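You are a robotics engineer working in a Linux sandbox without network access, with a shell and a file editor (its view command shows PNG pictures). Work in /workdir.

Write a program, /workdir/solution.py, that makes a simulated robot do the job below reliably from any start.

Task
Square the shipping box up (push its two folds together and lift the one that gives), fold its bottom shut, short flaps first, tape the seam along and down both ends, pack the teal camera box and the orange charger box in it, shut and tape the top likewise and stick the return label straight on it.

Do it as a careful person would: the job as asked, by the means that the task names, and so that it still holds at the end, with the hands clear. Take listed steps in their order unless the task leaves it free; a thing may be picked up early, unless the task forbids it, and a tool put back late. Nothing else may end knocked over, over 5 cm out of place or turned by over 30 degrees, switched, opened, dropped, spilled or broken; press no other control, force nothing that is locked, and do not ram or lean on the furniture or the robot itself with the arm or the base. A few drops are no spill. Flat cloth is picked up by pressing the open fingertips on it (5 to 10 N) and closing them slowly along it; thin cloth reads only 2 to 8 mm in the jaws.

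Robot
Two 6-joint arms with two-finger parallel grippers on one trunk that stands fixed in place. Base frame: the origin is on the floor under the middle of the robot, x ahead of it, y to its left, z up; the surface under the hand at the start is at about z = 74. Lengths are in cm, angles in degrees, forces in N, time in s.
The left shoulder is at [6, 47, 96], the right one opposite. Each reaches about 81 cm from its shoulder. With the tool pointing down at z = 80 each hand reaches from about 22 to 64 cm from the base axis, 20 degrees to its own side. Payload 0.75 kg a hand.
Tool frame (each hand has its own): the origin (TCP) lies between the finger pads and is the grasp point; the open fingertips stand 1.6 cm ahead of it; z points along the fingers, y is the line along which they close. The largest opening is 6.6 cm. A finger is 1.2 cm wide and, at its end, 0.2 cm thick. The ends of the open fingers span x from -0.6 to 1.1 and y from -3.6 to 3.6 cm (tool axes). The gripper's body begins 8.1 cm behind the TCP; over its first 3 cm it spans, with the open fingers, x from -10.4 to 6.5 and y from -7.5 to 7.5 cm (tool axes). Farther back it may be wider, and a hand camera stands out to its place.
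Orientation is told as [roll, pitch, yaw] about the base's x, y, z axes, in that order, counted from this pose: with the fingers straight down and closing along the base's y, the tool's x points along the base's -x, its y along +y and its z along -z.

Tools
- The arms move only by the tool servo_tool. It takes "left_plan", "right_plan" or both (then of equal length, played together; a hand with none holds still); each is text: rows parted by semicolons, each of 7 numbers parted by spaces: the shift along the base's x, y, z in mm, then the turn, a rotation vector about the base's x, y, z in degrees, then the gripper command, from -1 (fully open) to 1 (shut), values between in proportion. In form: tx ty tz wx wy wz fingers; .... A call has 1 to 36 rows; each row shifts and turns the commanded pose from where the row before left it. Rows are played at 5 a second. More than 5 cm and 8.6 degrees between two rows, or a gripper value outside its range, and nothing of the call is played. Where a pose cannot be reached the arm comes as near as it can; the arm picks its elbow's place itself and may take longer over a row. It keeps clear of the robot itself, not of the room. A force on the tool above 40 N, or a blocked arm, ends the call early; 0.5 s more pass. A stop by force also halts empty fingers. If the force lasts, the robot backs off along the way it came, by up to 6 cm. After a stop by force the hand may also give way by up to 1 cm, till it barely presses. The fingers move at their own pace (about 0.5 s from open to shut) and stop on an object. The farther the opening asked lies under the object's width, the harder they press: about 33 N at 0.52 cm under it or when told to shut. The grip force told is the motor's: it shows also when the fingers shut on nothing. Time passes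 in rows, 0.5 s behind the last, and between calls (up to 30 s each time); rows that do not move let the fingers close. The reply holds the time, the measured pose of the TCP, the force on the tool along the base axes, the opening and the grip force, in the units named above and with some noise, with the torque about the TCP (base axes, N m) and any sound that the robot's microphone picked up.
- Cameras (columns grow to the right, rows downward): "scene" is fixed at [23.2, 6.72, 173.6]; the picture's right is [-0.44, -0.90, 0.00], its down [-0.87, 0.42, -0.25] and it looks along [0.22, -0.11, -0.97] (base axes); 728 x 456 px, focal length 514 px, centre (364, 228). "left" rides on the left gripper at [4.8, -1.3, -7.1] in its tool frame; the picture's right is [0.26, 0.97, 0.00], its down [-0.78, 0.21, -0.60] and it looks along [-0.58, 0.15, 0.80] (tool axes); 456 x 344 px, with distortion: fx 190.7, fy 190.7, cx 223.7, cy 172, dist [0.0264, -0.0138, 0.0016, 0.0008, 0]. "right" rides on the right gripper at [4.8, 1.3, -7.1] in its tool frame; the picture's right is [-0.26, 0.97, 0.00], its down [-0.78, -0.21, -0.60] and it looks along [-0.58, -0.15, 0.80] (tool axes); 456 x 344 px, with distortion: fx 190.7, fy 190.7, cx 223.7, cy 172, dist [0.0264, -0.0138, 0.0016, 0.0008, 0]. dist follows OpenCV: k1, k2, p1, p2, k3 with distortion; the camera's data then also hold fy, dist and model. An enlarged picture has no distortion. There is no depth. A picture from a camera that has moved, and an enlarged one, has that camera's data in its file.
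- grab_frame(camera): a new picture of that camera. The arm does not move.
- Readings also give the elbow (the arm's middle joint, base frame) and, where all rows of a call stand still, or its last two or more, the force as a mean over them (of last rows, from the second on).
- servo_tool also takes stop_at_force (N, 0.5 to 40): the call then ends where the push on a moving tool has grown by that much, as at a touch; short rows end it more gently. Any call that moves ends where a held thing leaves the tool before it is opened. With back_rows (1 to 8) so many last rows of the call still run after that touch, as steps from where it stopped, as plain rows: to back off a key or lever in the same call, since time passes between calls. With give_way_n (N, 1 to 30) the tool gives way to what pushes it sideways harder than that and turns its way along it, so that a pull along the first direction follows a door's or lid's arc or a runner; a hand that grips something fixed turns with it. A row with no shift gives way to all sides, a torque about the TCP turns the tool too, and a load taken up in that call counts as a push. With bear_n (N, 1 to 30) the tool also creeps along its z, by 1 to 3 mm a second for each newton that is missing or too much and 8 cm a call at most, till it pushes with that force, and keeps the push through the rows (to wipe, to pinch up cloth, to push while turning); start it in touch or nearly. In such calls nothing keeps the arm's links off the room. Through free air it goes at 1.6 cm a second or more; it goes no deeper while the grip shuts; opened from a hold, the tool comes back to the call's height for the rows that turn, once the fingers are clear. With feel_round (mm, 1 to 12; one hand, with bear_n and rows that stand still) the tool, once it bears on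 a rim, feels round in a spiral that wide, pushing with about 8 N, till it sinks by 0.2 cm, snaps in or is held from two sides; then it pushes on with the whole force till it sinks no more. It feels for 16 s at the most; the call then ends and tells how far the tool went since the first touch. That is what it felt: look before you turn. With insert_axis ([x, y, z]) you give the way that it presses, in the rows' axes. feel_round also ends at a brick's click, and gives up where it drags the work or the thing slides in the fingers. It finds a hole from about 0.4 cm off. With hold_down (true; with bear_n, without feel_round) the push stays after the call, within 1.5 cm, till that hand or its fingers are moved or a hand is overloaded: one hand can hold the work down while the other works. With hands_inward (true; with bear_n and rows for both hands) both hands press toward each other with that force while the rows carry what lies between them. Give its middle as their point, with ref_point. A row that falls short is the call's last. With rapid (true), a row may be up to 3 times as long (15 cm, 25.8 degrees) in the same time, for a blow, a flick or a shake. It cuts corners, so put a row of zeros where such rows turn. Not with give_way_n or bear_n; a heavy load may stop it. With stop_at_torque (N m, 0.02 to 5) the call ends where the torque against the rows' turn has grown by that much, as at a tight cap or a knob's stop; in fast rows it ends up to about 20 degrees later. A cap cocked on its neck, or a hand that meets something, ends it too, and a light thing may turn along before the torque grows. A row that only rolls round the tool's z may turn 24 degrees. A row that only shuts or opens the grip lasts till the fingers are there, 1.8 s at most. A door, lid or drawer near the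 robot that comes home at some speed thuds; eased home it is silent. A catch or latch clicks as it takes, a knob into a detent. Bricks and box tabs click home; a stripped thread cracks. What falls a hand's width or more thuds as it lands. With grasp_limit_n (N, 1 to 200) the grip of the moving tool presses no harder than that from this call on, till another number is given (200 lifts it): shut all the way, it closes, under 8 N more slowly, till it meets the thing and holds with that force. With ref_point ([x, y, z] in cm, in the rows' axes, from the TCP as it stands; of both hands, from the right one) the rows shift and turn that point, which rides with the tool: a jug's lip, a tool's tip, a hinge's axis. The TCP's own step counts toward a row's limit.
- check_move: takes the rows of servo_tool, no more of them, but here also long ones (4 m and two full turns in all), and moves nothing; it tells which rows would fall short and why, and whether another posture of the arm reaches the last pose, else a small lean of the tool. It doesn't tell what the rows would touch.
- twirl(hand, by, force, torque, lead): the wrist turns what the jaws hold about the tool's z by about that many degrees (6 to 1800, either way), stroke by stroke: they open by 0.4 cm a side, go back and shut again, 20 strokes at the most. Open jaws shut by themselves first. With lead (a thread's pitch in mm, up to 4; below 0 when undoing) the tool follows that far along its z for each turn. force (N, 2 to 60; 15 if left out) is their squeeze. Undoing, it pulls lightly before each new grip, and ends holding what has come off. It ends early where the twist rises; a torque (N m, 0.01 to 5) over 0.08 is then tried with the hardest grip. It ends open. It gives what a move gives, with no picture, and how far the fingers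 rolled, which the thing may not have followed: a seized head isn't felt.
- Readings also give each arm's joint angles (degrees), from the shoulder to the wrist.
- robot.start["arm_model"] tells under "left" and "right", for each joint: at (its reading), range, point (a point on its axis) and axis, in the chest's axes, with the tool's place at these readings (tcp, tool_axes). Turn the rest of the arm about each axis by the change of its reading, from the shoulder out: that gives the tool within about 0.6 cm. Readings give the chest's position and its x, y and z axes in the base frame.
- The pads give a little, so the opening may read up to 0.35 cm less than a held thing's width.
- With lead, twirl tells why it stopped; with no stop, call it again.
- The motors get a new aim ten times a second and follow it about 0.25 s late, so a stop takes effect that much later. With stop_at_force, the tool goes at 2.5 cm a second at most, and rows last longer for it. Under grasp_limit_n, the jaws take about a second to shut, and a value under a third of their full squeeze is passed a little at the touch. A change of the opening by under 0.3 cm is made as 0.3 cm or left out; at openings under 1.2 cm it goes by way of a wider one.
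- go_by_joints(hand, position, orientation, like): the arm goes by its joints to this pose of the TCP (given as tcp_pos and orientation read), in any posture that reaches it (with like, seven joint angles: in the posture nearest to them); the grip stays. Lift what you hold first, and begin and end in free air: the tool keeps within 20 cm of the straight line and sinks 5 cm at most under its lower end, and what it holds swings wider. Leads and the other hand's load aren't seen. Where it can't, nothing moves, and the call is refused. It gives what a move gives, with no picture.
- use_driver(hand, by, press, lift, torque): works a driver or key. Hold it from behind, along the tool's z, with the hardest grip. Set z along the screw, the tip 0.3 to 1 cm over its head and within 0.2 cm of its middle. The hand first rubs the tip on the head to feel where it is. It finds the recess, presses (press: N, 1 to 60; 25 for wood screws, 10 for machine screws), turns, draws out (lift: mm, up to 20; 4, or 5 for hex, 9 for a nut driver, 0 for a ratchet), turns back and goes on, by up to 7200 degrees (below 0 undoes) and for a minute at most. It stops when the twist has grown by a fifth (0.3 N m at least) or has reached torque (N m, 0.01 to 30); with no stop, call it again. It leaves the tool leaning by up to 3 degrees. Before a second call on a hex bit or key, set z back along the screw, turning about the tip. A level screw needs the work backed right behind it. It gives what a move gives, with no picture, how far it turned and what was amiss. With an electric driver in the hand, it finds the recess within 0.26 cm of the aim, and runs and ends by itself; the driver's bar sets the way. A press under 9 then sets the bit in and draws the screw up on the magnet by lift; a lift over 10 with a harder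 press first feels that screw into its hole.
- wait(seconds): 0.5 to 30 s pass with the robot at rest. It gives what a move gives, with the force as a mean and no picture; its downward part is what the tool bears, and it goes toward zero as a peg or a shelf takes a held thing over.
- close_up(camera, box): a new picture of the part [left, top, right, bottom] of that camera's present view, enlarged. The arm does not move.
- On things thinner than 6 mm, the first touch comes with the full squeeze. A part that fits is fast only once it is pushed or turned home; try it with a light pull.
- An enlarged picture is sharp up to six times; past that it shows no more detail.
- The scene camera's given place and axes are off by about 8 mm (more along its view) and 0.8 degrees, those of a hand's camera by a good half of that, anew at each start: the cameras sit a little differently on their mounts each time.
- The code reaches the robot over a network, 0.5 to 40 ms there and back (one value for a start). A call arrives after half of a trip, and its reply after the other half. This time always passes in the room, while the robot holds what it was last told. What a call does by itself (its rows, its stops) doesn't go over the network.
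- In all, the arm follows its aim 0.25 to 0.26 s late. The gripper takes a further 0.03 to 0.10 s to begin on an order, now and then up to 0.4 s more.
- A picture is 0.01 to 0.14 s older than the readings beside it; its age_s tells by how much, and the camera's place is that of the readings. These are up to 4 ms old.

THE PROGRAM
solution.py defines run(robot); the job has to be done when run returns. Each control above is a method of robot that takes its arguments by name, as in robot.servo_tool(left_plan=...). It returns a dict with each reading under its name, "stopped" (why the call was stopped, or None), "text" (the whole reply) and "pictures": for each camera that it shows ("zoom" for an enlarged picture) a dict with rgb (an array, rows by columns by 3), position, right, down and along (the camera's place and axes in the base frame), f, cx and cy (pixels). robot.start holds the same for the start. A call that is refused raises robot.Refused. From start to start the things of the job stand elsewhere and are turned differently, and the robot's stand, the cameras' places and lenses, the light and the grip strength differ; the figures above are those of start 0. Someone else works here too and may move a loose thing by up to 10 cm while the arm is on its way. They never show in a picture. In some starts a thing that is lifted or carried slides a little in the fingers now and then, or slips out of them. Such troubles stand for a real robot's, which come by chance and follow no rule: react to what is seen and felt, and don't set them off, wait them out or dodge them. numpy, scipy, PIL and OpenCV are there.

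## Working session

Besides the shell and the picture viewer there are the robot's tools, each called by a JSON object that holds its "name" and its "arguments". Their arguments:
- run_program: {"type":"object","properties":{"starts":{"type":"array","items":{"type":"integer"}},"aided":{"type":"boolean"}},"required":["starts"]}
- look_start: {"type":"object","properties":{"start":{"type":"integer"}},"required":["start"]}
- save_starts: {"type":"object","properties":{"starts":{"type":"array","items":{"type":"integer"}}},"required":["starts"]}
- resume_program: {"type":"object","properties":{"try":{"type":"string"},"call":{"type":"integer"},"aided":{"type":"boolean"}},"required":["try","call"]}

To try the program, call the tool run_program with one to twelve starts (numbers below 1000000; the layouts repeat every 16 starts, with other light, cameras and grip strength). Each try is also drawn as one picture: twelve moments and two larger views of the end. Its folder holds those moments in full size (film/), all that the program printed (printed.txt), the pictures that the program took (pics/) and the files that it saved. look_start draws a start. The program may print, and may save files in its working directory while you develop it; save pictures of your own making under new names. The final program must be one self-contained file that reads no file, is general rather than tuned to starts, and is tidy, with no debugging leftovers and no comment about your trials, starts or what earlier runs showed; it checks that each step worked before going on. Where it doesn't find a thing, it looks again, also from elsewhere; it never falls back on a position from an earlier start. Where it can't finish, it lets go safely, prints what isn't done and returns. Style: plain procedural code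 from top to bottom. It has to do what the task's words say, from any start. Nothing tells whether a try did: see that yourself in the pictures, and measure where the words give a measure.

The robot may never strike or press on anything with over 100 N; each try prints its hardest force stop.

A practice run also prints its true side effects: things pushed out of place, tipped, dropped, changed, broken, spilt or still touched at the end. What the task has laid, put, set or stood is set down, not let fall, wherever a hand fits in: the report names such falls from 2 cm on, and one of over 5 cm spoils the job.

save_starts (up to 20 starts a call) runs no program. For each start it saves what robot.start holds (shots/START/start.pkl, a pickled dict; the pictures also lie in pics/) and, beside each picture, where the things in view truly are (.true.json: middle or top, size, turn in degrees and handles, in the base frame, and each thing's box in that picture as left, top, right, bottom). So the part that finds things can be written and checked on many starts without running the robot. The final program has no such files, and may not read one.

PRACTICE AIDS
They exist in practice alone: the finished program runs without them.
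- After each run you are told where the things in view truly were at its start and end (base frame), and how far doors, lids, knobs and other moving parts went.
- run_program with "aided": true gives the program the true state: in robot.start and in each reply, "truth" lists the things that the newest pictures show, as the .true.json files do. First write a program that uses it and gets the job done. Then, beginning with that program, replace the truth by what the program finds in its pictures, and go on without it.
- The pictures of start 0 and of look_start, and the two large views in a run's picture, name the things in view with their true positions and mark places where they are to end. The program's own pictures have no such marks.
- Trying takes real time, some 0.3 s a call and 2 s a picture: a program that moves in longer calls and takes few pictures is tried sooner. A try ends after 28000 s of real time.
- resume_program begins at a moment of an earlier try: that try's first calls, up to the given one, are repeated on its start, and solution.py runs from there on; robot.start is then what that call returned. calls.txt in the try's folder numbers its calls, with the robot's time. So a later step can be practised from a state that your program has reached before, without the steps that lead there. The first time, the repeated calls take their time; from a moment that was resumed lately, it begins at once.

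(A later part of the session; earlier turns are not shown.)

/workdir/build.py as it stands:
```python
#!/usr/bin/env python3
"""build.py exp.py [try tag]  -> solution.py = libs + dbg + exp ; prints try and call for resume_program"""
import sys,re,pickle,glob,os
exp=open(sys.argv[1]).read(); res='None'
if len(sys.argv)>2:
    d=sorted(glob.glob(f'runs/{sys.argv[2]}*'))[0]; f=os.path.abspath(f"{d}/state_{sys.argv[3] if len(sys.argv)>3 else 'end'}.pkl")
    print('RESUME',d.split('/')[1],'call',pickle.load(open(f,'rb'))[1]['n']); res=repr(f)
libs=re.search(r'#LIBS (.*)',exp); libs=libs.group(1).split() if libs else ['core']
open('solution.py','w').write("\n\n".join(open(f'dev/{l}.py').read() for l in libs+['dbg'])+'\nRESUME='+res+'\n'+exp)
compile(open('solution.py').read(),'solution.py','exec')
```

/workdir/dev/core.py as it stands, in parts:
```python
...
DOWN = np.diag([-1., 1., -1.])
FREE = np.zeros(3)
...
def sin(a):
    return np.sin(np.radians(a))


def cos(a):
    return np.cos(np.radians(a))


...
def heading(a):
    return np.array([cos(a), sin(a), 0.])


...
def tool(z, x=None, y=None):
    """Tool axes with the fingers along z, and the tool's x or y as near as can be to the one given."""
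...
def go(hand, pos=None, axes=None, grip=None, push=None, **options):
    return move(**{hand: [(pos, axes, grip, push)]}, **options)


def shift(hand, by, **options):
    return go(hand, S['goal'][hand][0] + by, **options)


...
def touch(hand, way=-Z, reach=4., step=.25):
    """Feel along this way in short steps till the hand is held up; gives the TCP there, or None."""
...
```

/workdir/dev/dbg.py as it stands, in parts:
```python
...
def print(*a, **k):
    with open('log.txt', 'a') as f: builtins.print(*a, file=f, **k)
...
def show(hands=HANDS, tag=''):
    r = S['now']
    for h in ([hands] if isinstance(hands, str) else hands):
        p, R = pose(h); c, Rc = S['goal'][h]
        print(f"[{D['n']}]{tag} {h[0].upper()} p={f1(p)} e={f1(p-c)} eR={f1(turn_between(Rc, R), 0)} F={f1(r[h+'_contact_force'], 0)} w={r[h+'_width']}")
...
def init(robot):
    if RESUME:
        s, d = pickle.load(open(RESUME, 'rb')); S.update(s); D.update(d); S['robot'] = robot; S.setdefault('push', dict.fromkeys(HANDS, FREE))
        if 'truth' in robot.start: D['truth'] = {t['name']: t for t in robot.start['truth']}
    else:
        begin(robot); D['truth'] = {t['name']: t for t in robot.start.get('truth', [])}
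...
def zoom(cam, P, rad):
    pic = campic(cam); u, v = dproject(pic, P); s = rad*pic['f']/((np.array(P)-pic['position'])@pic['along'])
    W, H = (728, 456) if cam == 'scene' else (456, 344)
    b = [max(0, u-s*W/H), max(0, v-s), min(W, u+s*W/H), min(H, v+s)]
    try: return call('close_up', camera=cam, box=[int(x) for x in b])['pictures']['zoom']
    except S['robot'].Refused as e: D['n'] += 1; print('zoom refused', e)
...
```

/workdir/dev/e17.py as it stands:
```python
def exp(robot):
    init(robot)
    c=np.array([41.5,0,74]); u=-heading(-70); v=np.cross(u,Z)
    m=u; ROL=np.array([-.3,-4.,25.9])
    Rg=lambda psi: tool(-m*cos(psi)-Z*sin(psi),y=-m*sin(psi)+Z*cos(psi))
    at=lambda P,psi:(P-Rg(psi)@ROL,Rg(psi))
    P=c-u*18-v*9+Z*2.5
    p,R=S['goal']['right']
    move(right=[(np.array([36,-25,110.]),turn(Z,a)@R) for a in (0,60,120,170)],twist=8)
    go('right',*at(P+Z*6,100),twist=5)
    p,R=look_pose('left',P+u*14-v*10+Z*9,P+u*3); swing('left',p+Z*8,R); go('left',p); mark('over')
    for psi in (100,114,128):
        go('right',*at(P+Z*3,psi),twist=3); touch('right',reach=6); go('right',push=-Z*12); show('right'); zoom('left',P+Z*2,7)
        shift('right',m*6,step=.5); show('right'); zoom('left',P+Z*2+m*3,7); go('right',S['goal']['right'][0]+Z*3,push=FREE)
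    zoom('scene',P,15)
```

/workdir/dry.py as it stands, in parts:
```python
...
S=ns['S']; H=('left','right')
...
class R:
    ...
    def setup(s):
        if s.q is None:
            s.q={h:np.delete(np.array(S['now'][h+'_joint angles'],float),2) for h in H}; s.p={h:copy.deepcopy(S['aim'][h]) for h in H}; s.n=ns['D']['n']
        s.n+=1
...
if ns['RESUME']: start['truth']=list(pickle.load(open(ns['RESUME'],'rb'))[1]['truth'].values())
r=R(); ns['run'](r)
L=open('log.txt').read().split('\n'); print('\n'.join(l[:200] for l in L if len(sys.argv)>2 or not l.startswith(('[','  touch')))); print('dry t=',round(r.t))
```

```bash
cd /workdir; python3 - <<'E'
s=open('/workdir/dry.py').read()
s=s.replace("r=R(); ns['run'](r)","""r=R(); _i=ns['init']
def init2(rb): _i(rb); r.setup(); r.n-=1
ns['init']=init2; ns['run'](r)""")
open('/workdir/dry.py','w').write(s)
E
sed -i 's/for a in (0,60,120,170)/for a in (0,-60,-120,-160)/' dev/e17.py; python3 build.py dev/e17.py 025 held; python3 dry.py 3
```

```text
RESUME 025_start3 call 16
  !![17] right LIMIT (21, array([ 36.,   2.,  79.,  -0.,  99., 180.]))
  !![18] right LIMIT (0, array([ 31.,   4.,  77.,   4.,  96., 192.]))
MARK over 20 t= 9.5
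  !![21] right LIMIT (0, array([ 23.,   9.,  82.,  10.,  88., 182.]))
  !![22] right LIMIT (0, array([ 23.,   9.,  84.,  10.,  86., 182.]))
  !![23] right LIMIT (0, array([ 23.,  10.,  84.,  10.,  86., 182.]))
  !![25] right LIMIT (0, array([ 24.,  10.,  84.,  10.,  86., 183.]))
  !![27] right LIMIT (0, array([ 31.,  11.,  80.,  10.,  87., 191.]))
  !![28] right LIMIT (0, array([ 26.,   9.,  80.,  13.,  89., 186.]))

dry t= 31
```

```bash
cd /workdir; sed -i 's/for a in (0,-60,-120,-160)/for a in (0,70,140,200)/; s/m=u; ROL/m=heading(90); ROL/' dev/e17.py; sed -i 's/140,200/130,180/' dev/e17.py; python3 build.py dev/e17.py 025 held; python3 dry.py 3
```

```text
RESUME 025_start3 call 16
MARK over 20 t= 9.9
  !![28] right LIMIT (4, array([   8.,   -4.,  105.,   25.,   75., -178.]))
  !![29] right LIMIT (0, array([   8.,   -2.,  107.,   25.,   73., -179.]))
  !![30] right LIMIT (0, array([   8.,   -2.,  107.,   25.,   73., -179.]))
  !![32] right LIMIT (0, array([   9.,   -1.,  107.,   24.,   73., -178.]))
  !![35] right LIMIT (1, array([   8.,   -3.,  107.,   31.,   73., -181.]))
  !![36] right LIMIT (0, array([  -8.,    2.,  115.,   40.,   73., -203.]))
  !![37] right LIMIT (0, array([  -8.,    2.,  115.,   39.,   73., -203.]))
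  !![39] right LIMIT (0, array([  -6.,    3.,  116.,   39.,   72., -202.]))
  !![41] right LIMIT (0, array([   3.,    0.,  114.,   41.,   69., -194.]))

dry t= 31
```

```bash
cd /workdir; sed -i 's/m=heading(90); ROL/m=-u; ROL/; s/for a in (0,70,130,180)/for a in (0,)/; s/P=c-u\*18-v\*9/P=c-u*19-v*9/; s/P+u\*14-v\*10+Z\*9,P+u\*3/P+u*24-v*3+Z*6,P/' dev/e17.py; python3 build.py dev/e17.py 025 held; python3 dry.py 3
```

```text
RESUME 025_start3 call 16
MARK over 20 t= 5.7
  !![30] right other arm 3.6
  !![35] right LIMIT (3, None)
  !![36] right LIMIT (0, None)
  !![37] right LIMIT (0, None)
  !![39] right LIMIT (0, None)
  !![39] right other arm 3.0

dry t= 26
```

```bash
cd /workdir; cat > dev/e17.py <<'E'
def exp(robot):
    init(robot)
    c=np.array([41.5,0,74]); u=-heading(-70); v=np.cross(u,Z)
    m=heading(-85); ROL=np.array([-.3,-4.,25.9])
    Rg=lambda psi: tool(-m*cos(psi)-Z*sin(psi),y=-m*sin(psi)+Z*cos(psi))
    at=lambda P,psi:(P-Rg(psi)@ROL,Rg(psi))
    P=c-u*21-v*10+Z*2.5
    go('left',np.array([30,35,100.]),DOWN)
    for psi in (105,118,130,35):
        go('right',*at(P+Z*3,psi),twist=3); touch('right',reach=6); go('right',push=-Z*12); show('right'); zoom('scene',P+Z*2,8)
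        shift('right',m*4,step=.5); show('right'); go('right',S['goal']['right'][0]+Z*3,push=FREE); go('right',*at(P+Z*5+m*8,70),twist=3); zoom('scene',P+Z*2,8)
E
python3 build.py dev/e17.py 025 held; python3 dry.py 3
```

```text
RESUME 025_start3 call 16
  !![26] right LIMIT (15, None)
  !![27] right LIMIT (0, None)
  !![28] right LIMIT (0, None)
  !![30] right LIMIT (0, None)
  !![34] right LIMIT (16, None)
  !![35] right LIMIT (0, None)
  !![36] right LIMIT (0, None)
  !![38] right LIMIT (0, None)
  !![39] right LIMIT (0, None)
  !![40] right LIMIT (0, None)

dry t= 48
```

{"name": "resume_program", "arguments": {"try": "025_start3", "call": 16, "aided": true}}

```text
start 3: the program ran to its end; ended at 62 s after 33 calls; force stops 0; side effects: tape gun is still touched; picture: runs/035_start3/film.png
truly, at the start (base frame, cm): shipping box middle [41.5, 0.0, 74.2], turned -70.0 degrees; teal camera box middle [47.2, 26.9, 76.1], turned -158.0 degrees; shipping box inside top [37.3, -1.5, 82.3], turned -70.0 degrees; orange charger box middle [33.0, 24.6, 75.7], turned 14.0 degrees; return label middle [61.4, 30.5, 81.5], turned -112.0 degrees; shipping box left bottom flap middle [32.3, -0.1, 74.8], turned to 0.0 degrees (shut 90.0, open 0.0); shipping box front bottom flap middle [32.9, -3.1, 74.2], turned to 0.0 degrees (shut 90.0, open 0.0); shipping box left wall middle [40.5, 2.8, 74.8], turned to 2.0 degrees (shut 90.0, open 0.0); shipping box back bottom flap middle [38.3, -18.2, 75.1], turned to 0.0 degrees (shut 90.0, open 0.0); shipping box back wall middle [46.9, -15.1, 75.1], turned to 178.0 degrees (shut 90.0, open 0.0); shipping box left top flap middle [48.7, 5.8, 74.8], turned to 0.0 degrees (shut 90.0, open 0.0); shipping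 box front top flap middle [50.1, 3.0, 74.2], turned to 0.0 degrees (shut 90.0, open 0.0); shipping box back top flap middle [55.5, -12.0, 75.1], turned to 0.0 degrees (shut 90.0, open 0.0); label feeder middle [63.8, 29.5, 77.7], turned -112.0 degrees
truly, at the end (base frame, cm): shipping box middle [42.1, 0.9, 74.2], turned -74.0 degrees; teal camera box middle [47.2, 26.9, 76.1], turned -158.0 degrees; shipping box inside top [37.8, -0.3, 82.3], turned -74.0 degrees; orange charger box middle [33.0, 24.6, 75.7], turned 14.0 degrees; return label middle [61.4, 30.5, 81.5], turned -112.0 degrees; red tape gun middle [38.9, -13.0, 89.5], turned -86.0 degrees; shipping box back bottom flap middle [37.6, -16.9, 75.1], turned to 0.5 degrees (shut 90.0, open 0.0); shipping box back wall middle [46.4, -14.5, 75.1], turned to 178.0 degrees (shut 90.0, open 0.0); shipping box front bottom flap middle [33.3, -1.5, 74.2], turned to 0.0 degrees (shut 90.0, open 0.0); shipping box left bottom flap middle [32.9, 1.5, 74.8], turned to 0.0 degrees (shut 90.0, open 0.0); shipping box left wall middle [41.3, 3.8, 74.8], turned to 2.0 degrees (shut 90.0, open 0.0); shipping box back top flap middle [55.2, -12.0, 75.1], turned to 0.0 degrees (shut 90.0, open 0.0); shipping box front top flap middle [50.9, 3.4, 74.2], turned to 0.0 degrees (shut 90.0, open 0.0); shipping box left top flap middle [49.7, 6.2, 74.8], turned to 0.0 degrees (shut 90.0, open 0.0); label feeder middle [63.8, 29.5, 77.7], turned -112.0 degrees; shipping box leaflet middle [77.7, -13.2, 87.3], turned -90.0 degrees
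truly, parts that move: shipping box left bottom flap turns from 90 (shut) to 0 (open) degrees: 0 at the start, 0 to 0 on the way, 0 at the end; shipping box front bottom flap turns from 90 (shut) to 0 (open) degrees: 0 at the start, 0 to 0 on the way, 0 at the end; shipping box left wall turns from 90 (shut) to 0 (open) degrees: 2 at the start, 2 to 2 on the way, 2 at the end; shipping box back bottom flap turns from 90 (shut) to 0 (open) degrees: 0 at the start, 0 to 0.5 on the way, 0.5 at the end; shipping box back wall turns from 90 (shut) to 0 (open) degrees: 178 at the start, 178 to 178 on the way, 178 at the end; shipping box left top flap turns from 90 (shut) to 0 (open) degrees: 0 at the start, 0 to 0 on the way, 0 at the end; shipping box front top flap turns from 90 (shut) to 0 (open) degrees: 0 at the start, 0 to 0 on the way, 0 at the end; shipping box back top flap turns from 90 (shut) to 0 (open) degrees: 0 at the start, 0 to 0 on the way, 0 at the end
```

```bash
cd /workdir; ./l 035 120; ./m 035 4 .62
```

```text
== 035_start3
  touch right 24 None 0 1 2
[43] R p=37.8 -12.8 96.7 e=-0.3 -0.1 -0.7 eR=-1 0 0 F=-0 1 11 w=2.31
[45] R p=38.2 -16.8 96.0 e=-0.2 -0.1 -1.5 eR=-2 2 0 F=10 12 3 w=2.3
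[49] >> right hand out of reach, approached as far as the arm can: row 16 (row 16: joint 5 at its end (1 is at the shoul
[49] L p=29.7 35.2 100.0 e=-0.3 0.2 0.0 eR=0 0 -0 F=2 -2 -1 w=6.6
[49] R p=37.5 -8.9 100.3 e=0.0 0.0 0.0 eR=0 0 0 F=-11 -17 -10 w=2.17
ABORT
```

View /workdir/pics/m.png

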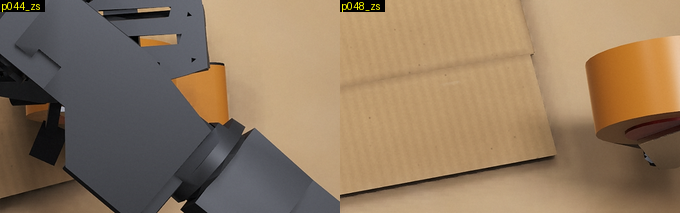

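```bash
cd /workdir; grep -h "GUN\|press" runs/025_start3/log.txt runs/026_start3/log.txt runs/027_start3/log.txt | cut -c1-130; python3 - <<'E'
import json
for l in open('runs/035_start3/data.jsonl'):
    d=json.loads(l); r=d['r']
    if d['n']%2==0: print(d['n'],r['right_tcp_pos'],r['right_contact_force'],r['right_width'],end=' | ')
E
```

```text
[5] GUN c=49.7 -45.2 76.9 yaw=17.0 tilt=0 in tool: h=-0.2 -0.0 -0.2 c-h=-9.3 1.7 0.0 w=6.6 g=0.1
[6] GUN c=49.7 -45.2 76.9 yaw=16.0 tilt=0 in tool: h=-0.2 0.1 -0.4 c-h=-9.4 1.6 -0.0 w=2.36 g=7.9
[7] GUN c=51.2 -44.2 79.6 yaw=19.0 tilt=19 in tool: h=-0.4 0.2 -0.1 c-h=-8.9 2.1 2.6 w=2.32 g=6.2
[8] GUN c=52.5 -43.9 83.0 yaw=19.0 tilt=33 in tool: h=-0.6 -0.0 0.1 c-h=-7.9 1.9 5.0 w=2.33 g=6.9
[9] GUN c=53.0 -44.6 86.1 yaw=14.0 tilt=51 in tool: h=-0.9 -0.2 0.6 c-h=-6.0 1.3 7.3 w=2.35 g=6.2
[10] GUN c=48.6 -47.2 88.6 yaw=-110.0 tilt=96 in tool: h=-0.8 -0.5 2.4 c-h=1.0 0.4 9.4 w=2.22 g=8.7
[11] GUN c=48.6 -46.7 94.6 yaw=-119.0 tilt=96 in tool: h=-0.8 -0.5 2.5 c-h=0.8 0.8 9.4 w=2.19 g=7.6
[12] GUN c=48.6 -46.7 94.6 yaw=-120.0 tilt=96 in tool: h=-0.9 -0.4 2.4 c-h=1.0 0.7 9.5 w=2.19 g=7.9
[13] GUN c=48.6 -46.7 94.6 yaw=-119.0 tilt=96 in tool: h=-0.8 -0.5 2.4 c-h=0.9 0.8 9.5 w=2.17 g=29.8
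[15] GUN c=37.3 -17.4 95.8 yaw=-96.0 tilt=91 in tool: h=-1.6 -0.5 2.5 c-h=0.0 0.9 9.4 w=2.17 g=30.2
[17] GUN60 c=36.6 -12.1 96.0 yaw=98.0 tilt=92 in tool: h=-1.1 -0.9 3.2 c-h=0.5 0.8 9.4 w=2.17 g=29.7
[18] GUN30 c=34.7 -7.3 99.6 yaw=98.0 tilt=92 in tool: h=0.2 -1.5 3.8 c-h=1.0 0.6 9.5 w=2.17 g=30.2
[19] GUN0 c=32.6 -4.8 106.0 yaw=100.0 tilt=90 in tool: h=1.5 -1.9 3.9 c-h=1.5 0.7 9.4 w=2.17 g=29.9
[20] GUN60 c=36.3 -12.2 96.4 yaw=98.0 tilt=92 in tool: h=-1.1 -0.9 3.2 c-h=0.5 0.5 9.5 w=2.17 g=29.2
[22] GUN60 c=38.0 -20.7 97.3 yaw=-9.0 tilt=69 in tool: h=-1.9 0.1 2.5 c-h=1.2 1.3 9.3 w=2.17 g=29.4
[24] GUN30 c=37.3 -19.4 97.9 yaw=-7.0 tilt=73 in tool: h=-1.1 1.3 2.6 c-h=6.3 1.6 6.9 w=2.17 g=30.2
[26] GUN10 c=37.1 -18.4 98.7 yaw=0.0 tilt=72 in tool: h=-0.6 2.1 2.3 c-h=8.2 1.8 4.4 w=2.17 g=30.5
[28] GUN90 c=28.5 -21.6 96.4 yaw=-170.0 tilt=118 in tool: h=-0.9 -0.6 3.1 c-h=4.4 1.0 8.4 w=2.17 g=28.9
[17] GUN c=41.3 -9.8 92.9 yaw=121.0 tilt=94 in tool: h=-0.7 -0.8 3.4 c-h=0.7 0.7 9.5 w=2.17 g=29.3
[27] GUN c=41.1 -9.2 91.5 yaw=119.0 tilt=93 in tool: h=-0.6 -0.8 3.5 c-h=0.7 0.9 9.4 w=2.17 g=29.6
[29] GUN c=42.0 -12.5 91.4 yaw=119.0 tilt=93 in tool: h=-0.6 -0.7 3.5 c-h=0.7 1.0 9.4 w=2.18 g=29.4
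[30] GUN c=43.4 -16.4 91.3 yaw=119.0 tilt=93 in tool: h=-0.5 -0.8 3.5 c-h=0.7 1.0 9.4 w=2.18 g=29.7
[32] GUN c=44.8 -20.5 91.2 yaw=120.0 tilt=93 in tool: h=-0.5 -0.7 3.4 c-h=0.7 1.0 9.5 w=2.18 g=29.7
[33] GUN c=46.1 -24.5 91.1 yaw=122.0 tilt=94 in tool: h=-0.5 -0.6 3.4 c-h=0.7 0.9 9.4 w=2.17 g=30.6
[34] press R p=43.4 -15.2 100.8 e=0.2 0.4 1.6 eR=3 -1 -1 F=7 3 18 w=2.32
[34] GUN c=40.9 -7.6 91.0 yaw=113.0 tilt=90 in tool: h=-0.5 -0.5 3.3 c-h=0.6 2.0 9.3 w=2.32 g=29.9
[37] GUN c=41.8 -11.7 91.0 yaw=114.0 tilt=90 in tool: h=-0.4 -0.5 3.3 c-h=0.6 2.0 9.3 w=2.34 g=29.8
[39] GUN c=43.1 -14.5 92.1 yaw=114.0 tilt=91 in tool: h=-0.8 -0.8 3.4 c-h=0.3 0.7 9.4 w=2.17 g=30.7
[40] GUN c=43.9 -12.5 93.4 yaw=-39.0 tilt=89 in tool: h=-1.3 -0.4 2.6 c-h=-0.2 0.8 9.5 w=2.17 g=30.1
[52] press R p=43.0 -14.3 101.9 e=-0.3 0.2 1.0 eR=0 -1 0 F=2 2 7 w=2.23
[52] GUN c=44.1 -13.3 89.8 yaw=-67.0 tilt=90 in tool: h=-1.3 -0.5 2.6 c-h=0.2 0.0 9.5 w=2.23 g=30.0
[54] GUN c=46.1 -18.6 89.3 yaw=-72.0 tilt=90 in tool: h=-1.2 -0.5 2.5 c-h=0.2 -0.4 9.5 w=2.28 g=29.7
18 [37.9, -12.54, 103.25] [-11.5, -13.7, -10.1] 2.17 | 20 [37.98, -12.55, 102.75] [5.4, 6.8, 1.2] 2.17 | 22 [37.94, -12.49, 101.91] [10.3, 12.2, 1.2] 2.17 | 24 [38.0, -12.45, 101.34] [10.2, 13.3, 1.1] 2.17 | 26 [37.94, -12.47, 100.72] [11.8, 13.8, 0.3] 2.17 | 28 [37.9, -12.5, 99.99] [11.8, 14.4, -2.6] 2.17 | 30 [37.96, -12.44, 99.58] [12.1, 14.8, -0.8] 2.17 | 32 [37.91, -12.53, 98.93] [14.0, 17.7, -0.1] 2.17 | 34 [37.86, -12.57, 98.9] [12.9, 15.8, 3.5] 2.17 | 36 [37.86, -12.58, 98.63] [12.3, 15.4, 4.3] 2.17 | 38 [37.88, -12.58, 98.08] [10.4, 12.1, 2.1] 2.21 | 40 [37.84, -12.61, 97.52] [10.8, 13.5, 1.9] 2.25 | 42 [37.83, -12.74, 97.2] [0.5, 1.2, 1.5] 2.28 | 46 [38.47, -16.74, 99.56] [3.4, 2.5, -9.2] 2.17 | 
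```

View /workdir/runs/035_start3/film.png

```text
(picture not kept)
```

```bash
cd /workdir && ls && wc -l dev/*.py && cat dev/core.py
```

```text
build.py
dev
dry.py
l
m
mont.py
pics
runs
shots
solution.py
start0
  283 dev/core.py
  115 dev/dbg.py
   17 dev/e1.py
   15 dev/e10.py
   26 dev/e11.py
   18 dev/e12.py
   35 dev/e13.py
   10 dev/e14.py
   50 dev/e15.py
   17 dev/e16.py
   11 dev/e17.py
   15 dev/e2.py
   24 dev/e3.py
   15 dev/e4.py
   18 dev/e5.py
   17 dev/e6.py
   19 dev/e7.py
   21 dev/e8.py
   19 dev/e9.py
  187 dev/lib0.py
   20 dev/t_fit.py
    8 dev/t_fk.py
   11 dev/t_stiff.py
   13 dev/t_top.py
  984 total
import math

import cv2
import numpy as np
from scipy import ndimage, optimize
from scipy.spatial.transform import Rotation

HANDS = ('left', 'right')
SIDE = {'left': 1, 'right': -1}
X, Y, Z = np.eye(3)
DOWN = np.diag([-1., 1., -1.])
FREE = np.zeros(3)
OPEN, SHUT = -1., 1.
TIP = 1.6                                   # fingertips ahead of the TCP
UPPER, FORE, WRIST, CRANK = 30.585, 30., 20., 11.23
LOWEST = np.array([-175, -104, 2, -175, -105, -175.])
HIGHEST = np.array([175, 70, 178, 175, 126, 175.])
FRICTION = np.array([.2, .48, .48, .2, .24, .2])     # degrees that a moving joint trails its aim
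SAG = np.array([0, .02, .012, .02, .02, 0])          # degrees per cm of lever under gravity
GIVE = np.array([.5, .22, .21, .7, .45, .7]) / 100    # degrees that a joint yields per N cm
S = {}                                      # what the program knows at the moment


# ---------------------------------------------------------------- geometry

def sin(a):
    return np.sin(np.radians(a))


def cos(a):
    return np.cos(np.radians(a))


def unit(v):
    return np.array(v, float) / np.linalg.norm(v)


def wrap(a, period=360.):
    return (a + period / 2) % period - period / 2


def heading(a):
    return np.array([cos(a), sin(a), 0.])


def bearing(v):
    return math.degrees(math.atan2(v[1], v[0]))


def turn(axis, degrees):
    x, y, z = unit(axis)
    k = np.array([[0, -z, y], [z, 0, -x], [-y, x, 0]])
    return np.eye(3) + sin(degrees) * k + (1 - cos(degrees)) * k @ k


def turn_between(a, b):
    return Rotation.from_matrix(b @ a.T).as_rotvec(degrees=True)


def tool(z, x=None, y=None):
    """Tool axes with the fingers along z, and the tool's x or y as near as can be to the one given."""
    z = unit(z)
    if x is None:
        x = np.cross(y, z)
    x = unit(x - z * (np.array(x) @ z))
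    return np.column_stack([x, np.cross(z, x), z])


def at_tip(point, axes):
    return np.array(point, float) - TIP * axes[:, 2]


def gap(width):
    return 1 - 2 * width / 6.6


# ---------------------------------------------------------------- arms

def chain(hand, q):
    """Joint points, joint axes, TCP and tool axes at these joint angles."""
    s = SIDE[hand]
    shoulder = S['shoulder'][hand]
    m = turn(Z, -s * q[0])
    axes = [-s * Z, m[:, 1], m[:, 1]]
    elbow = shoulder + UPPER * m @ [sin(q[1] + CRANK), 0, cos(q[1] + CRANK)]
    m = m @ turn(Y, q[1] + q[2])
    axes.append(-s * m[:, 2])
    wrist = elbow + FORE * m[:, 2]
    m = m @ turn(Z, -s * q[3])
    axes.append(m[:, 1])
    m = m @ turn(Y, q[4])
    axes.append(-s * m[:, 2])
    m = m @ turn(Z, -s * q[5])
    return np.array([shoulder, shoulder, elbow, wrist, wrist, wrist]), np.array(axes), wrist + WRIST * m[:, 2], m


def solve(hand, pos, axes, near=None):
    """Joint angles for a pose: the posture nearest to near, else both postures; None where it is out of reach."""
    s = SIDE[hand]
    d = pos - WRIST * axes[:, 2] - S['shoulder'][hand]
    reach = np.linalg.norm(d)
    if reach > UPPER + FORE - .1:
        return None
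    slope = math.degrees(math.acos(d[2] / reach))
    q1 = slope - CRANK - math.degrees(math.acos((UPPER ** 2 + reach ** 2 - FORE ** 2) / (2 * UPPER * reach)))
    q2 = slope - q1 + math.degrees(math.acos((FORE ** 2 + reach ** 2 - UPPER ** 2) / (2 * FORE * reach)))
    m = (turn(Z, bearing(d)) @ turn(Y, q1 + q2)).T @ axes
    q3, q4, q5 = -s * bearing(m[:, 2]), math.degrees(math.acos(np.clip(m[2, 2], -1, 1))), -s * bearing([-m[2, 0], m[2, 1]])
    both = np.array([[-s * bearing(d), q1, q2, q3, q4, q5], [-s * bearing(d), q1, q2, wrap(q3 + 180), -q4, wrap(q5 + 180)]])
    if near is None:
        return both
    both = near + wrap(both - near)
    return both[np.abs(both - near).sum(1).argmin()]


def slack(q):
    """How many degrees the joints stay from their ends."""
    return -99. if q is None else min((q - LOWEST).min(), (HIGHEST - q).min(), q[2] - 14)


def between(a, b, part):
    return a[0] + (b[0] - a[0]) * part, Rotation.from_rotvec(turn_between(a[1], b[1]) * part, degrees=True).as_matrix() @ a[1]


def trace(hand, poses, q):
    """The least slack of the joints on the way through these poses, beginning in posture q."""
    least = slack(q)
    for a, b in zip(poses, poses[1:]):
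        count = 1 + int(max(np.linalg.norm(b[0] - a[0]) / 3, np.linalg.norm(turn_between(a[1], b[1])) / 8))
        for k in range(count):
            q, last = solve(hand, *between(a, b, (k + 1) / count), q), q
            if q is None:
                return -99.
            least = min(least, slack(q), 45 - np.abs(q - last).max())
    return least


def posture(hand, poses):
    """The posture at the first of these poses from which the arm gets through them best, and its slack."""
    both = solve(hand, *poses[0][:2])
    if both is None:
        return None, -99.
    slacks = [trace(hand, poses, q) for q in both]
    best = np.argmax([min(least, 12) - .01 * np.abs(q - S['joints'][hand]).sum() for q, least in zip(both, slacks)])
    return both[best], slacks[best]


def leaning(hand, tip, axes):
    """These tool axes, leant toward the shoulder as far as it takes to bring the fingertips to tip."""
    about = np.cross(tip - S['shoulder'][hand], Z)
    for angle in range(0, 70, 2):
        leant = turn(about, angle) @ axes
        if posture(hand, [(at_tip(tip, leant), leant)])[1] > 3:
            return leant
    return axes


def joints(hand):
    return np.delete(np.array(S['now'][hand + '_joint angles'], float), 2)


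def pose(hand):
    """The TCP and the tool axes as they are read."""
    now = S['now']
    return (np.array(now[hand + '_tcp_pos'], float),
            Rotation.from_euler('xyz', now[hand + '_orientation'], degrees=True).as_matrix() @ DOWN)


def call(name, **arguments):
    reply = getattr(S['robot'], name)(**arguments)
    if 'left_tcp_pos' in reply:
        S['now'] = reply
    return reply


def aim_for(hand, pos, axes, push):
    """The command that brings a soft arm to this pose and makes it push there with this force."""
    last = S['joints'][hand]
    q = solve(hand, pos, axes, last)
    if q is None:
        return pos, axes
    points, joint_axes, tcp, _ = chain(hand, q)
    levers = np.cross(joint_axes, tcp - points)
    change = q - last + .3 * GIVE * (levers @ (push - S['push'][hand]))
    S['joints'][hand], S['push'][hand] = q, push
    S['lead'][hand] = np.clip(S['lead'][hand] + 3 * change, -FRICTION, FRICTION)
    return chain(hand, q + S['lead'][hand] + SAG * levers[:, 2] + GIVE * (levers @ push))[2:]


def resync(hand):
    """After a stop the commanded pose is the one that is read."""
    S['aim'][hand] = S['goal'][hand] = pose(hand)
    S['joints'][hand] = joints(hand)
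    S['lead'][hand], S['push'][hand] = np.zeros(6), FREE


def row_to(hand, pos, axes, grip, push):
    aim = aim_for(hand, pos, axes, push)
    shift, twist = aim[0] - S['aim'][hand][0], turn_between(S['aim'][hand][1], aim[1])
    part = min(1., 4.95 / max(np.linalg.norm(shift), 1e-9), 8.5 / max(np.linalg.norm(twist), 1e-9))
    S['aim'][hand] = (S['aim'][hand][0] + part * shift,
                      Rotation.from_rotvec(part * twist, degrees=True).as_matrix() @ S['aim'][hand][1])
    S['goal'][hand], S['grip'][hand] = (pos, axes), grip
    return ' '.join('%.3f' % v for v in (*(10 * part * shift), *(part * twist), grip))


def move(step=3.5, twist=7., left=None, right=None, **options):
    """Take one hand or both through lists of (TCP, axes, grip, push); what is None or left out stays as it is."""
    ways = {hand: way for hand, way in zip(HANDS, (left, right)) if way}
    last = {hand: (*S['goal'][hand], S['grip'][hand], S['push'][hand]) for hand in ways}
    rows = []
    for i in range(max(len(way) for way in ways.values())):
        ends, count = {}, 1
        for hand, way in ways.items():
            given = (*way[min(i, len(way) - 1)], None, None, None)
            ends[hand] = [old if new is None else new for old, new in zip(last[hand], given)]
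            count = max(count, np.linalg.norm(ends[hand][0] - last[hand][0]) / step,
                        np.linalg.norm(turn_between(last[hand][1], ends[hand][1])) / twist,
                        np.linalg.norm(ends[hand][3] - last[hand][3]) / 4)
        count = math.ceil(count - 1e-6)
        for k in range(1, count + 1):
            rows.append({hand: (*between(last[hand], end, k / count), end[2], last[hand][3] + (end[3] - last[hand][3]) * k / count)
                         for hand, end in ends.items()})
        last = ends
    for first in range(0, len(rows), 36):
        reply = call('servo_tool', **{hand + '_plan': ';'.join(row_to(hand, *row[hand]) for row in rows[first:first + 36])
                                      for hand in ways}, **options)
        if reply['stopped'] or 'out of reach' in reply['text']:
            for hand in ways:
                resync(hand)
            break
    return reply


def go(hand, pos=None, axes=None, grip=None, push=None, **options):
    return move(**{hand: [(pos, axes, grip, push)]}, **options)


def shift(hand, by, **options):
    return go(hand, S['goal'][hand][0] + by, **options)


def set_grip(hand, grip, rows=3, **options):
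    return move(**{hand: [(None, None, grip)] * rows}, **options)


def force(hand):
    return np.array(S['now'][hand + '_contact_force'], float)


def touch(hand, way=-Z, reach=4., step=.25):
    """Feel along this way in short steps till the hand is held up; gives the TCP there, or None."""
    behind, borne = [], []
    for _ in range(int(reach / step)):
        stopped = shift(hand, step * way)['stopped']
        behind.append((S['goal'][hand][0] - pose(hand)[0]) @ way)
        borne.append(-force(hand) @ way)
        if stopped or borne[-1] > 20 or (behind[-1] - min(behind) > .25 and borne[-1] > max(min(borne) + 4, 10)):
            go(hand, S['goal'][hand][0] - way * behind[-1])
            return S['goal'][hand][0]
    return None


def swing(hand, pos, axes, then=()):
    """Go by the joints, in free air, into the posture that suits the poses that follow."""
    q = posture(hand, [(pos, axes), *then])[0]
    S['joints'][hand], S['lead'][hand] = q, np.zeros(6)
    aim = aim_for(hand, pos, axes, FREE)
    reply = call('go_by_joints', hand=hand, position=aim[0].tolist(), like=np.insert(q, 2, 0).tolist(),
                 orientation=Rotation.from_matrix(aim[1] @ DOWN).as_euler('xyz', degrees=True).tolist())
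    S['aim'][hand], S['goal'][hand] = aim, (pos, axes)
    if reply['stopped']:
        resync(hand)
    return reply


def begin(robot):
    start = robot.start
    S.update(robot=robot, now=start, aim={}, goal={}, joints={}, lead={}, push={}, grip=dict.fromkeys(HANDS, OPEN))
    S['shoulder'] = {hand: np.array(start['chest position']) + start['arm_model'][hand]['point'][1] for hand in HANDS}
    S['scene'] = start['pictures']['scene']
    for hand in HANDS:
        resync(hand)
```

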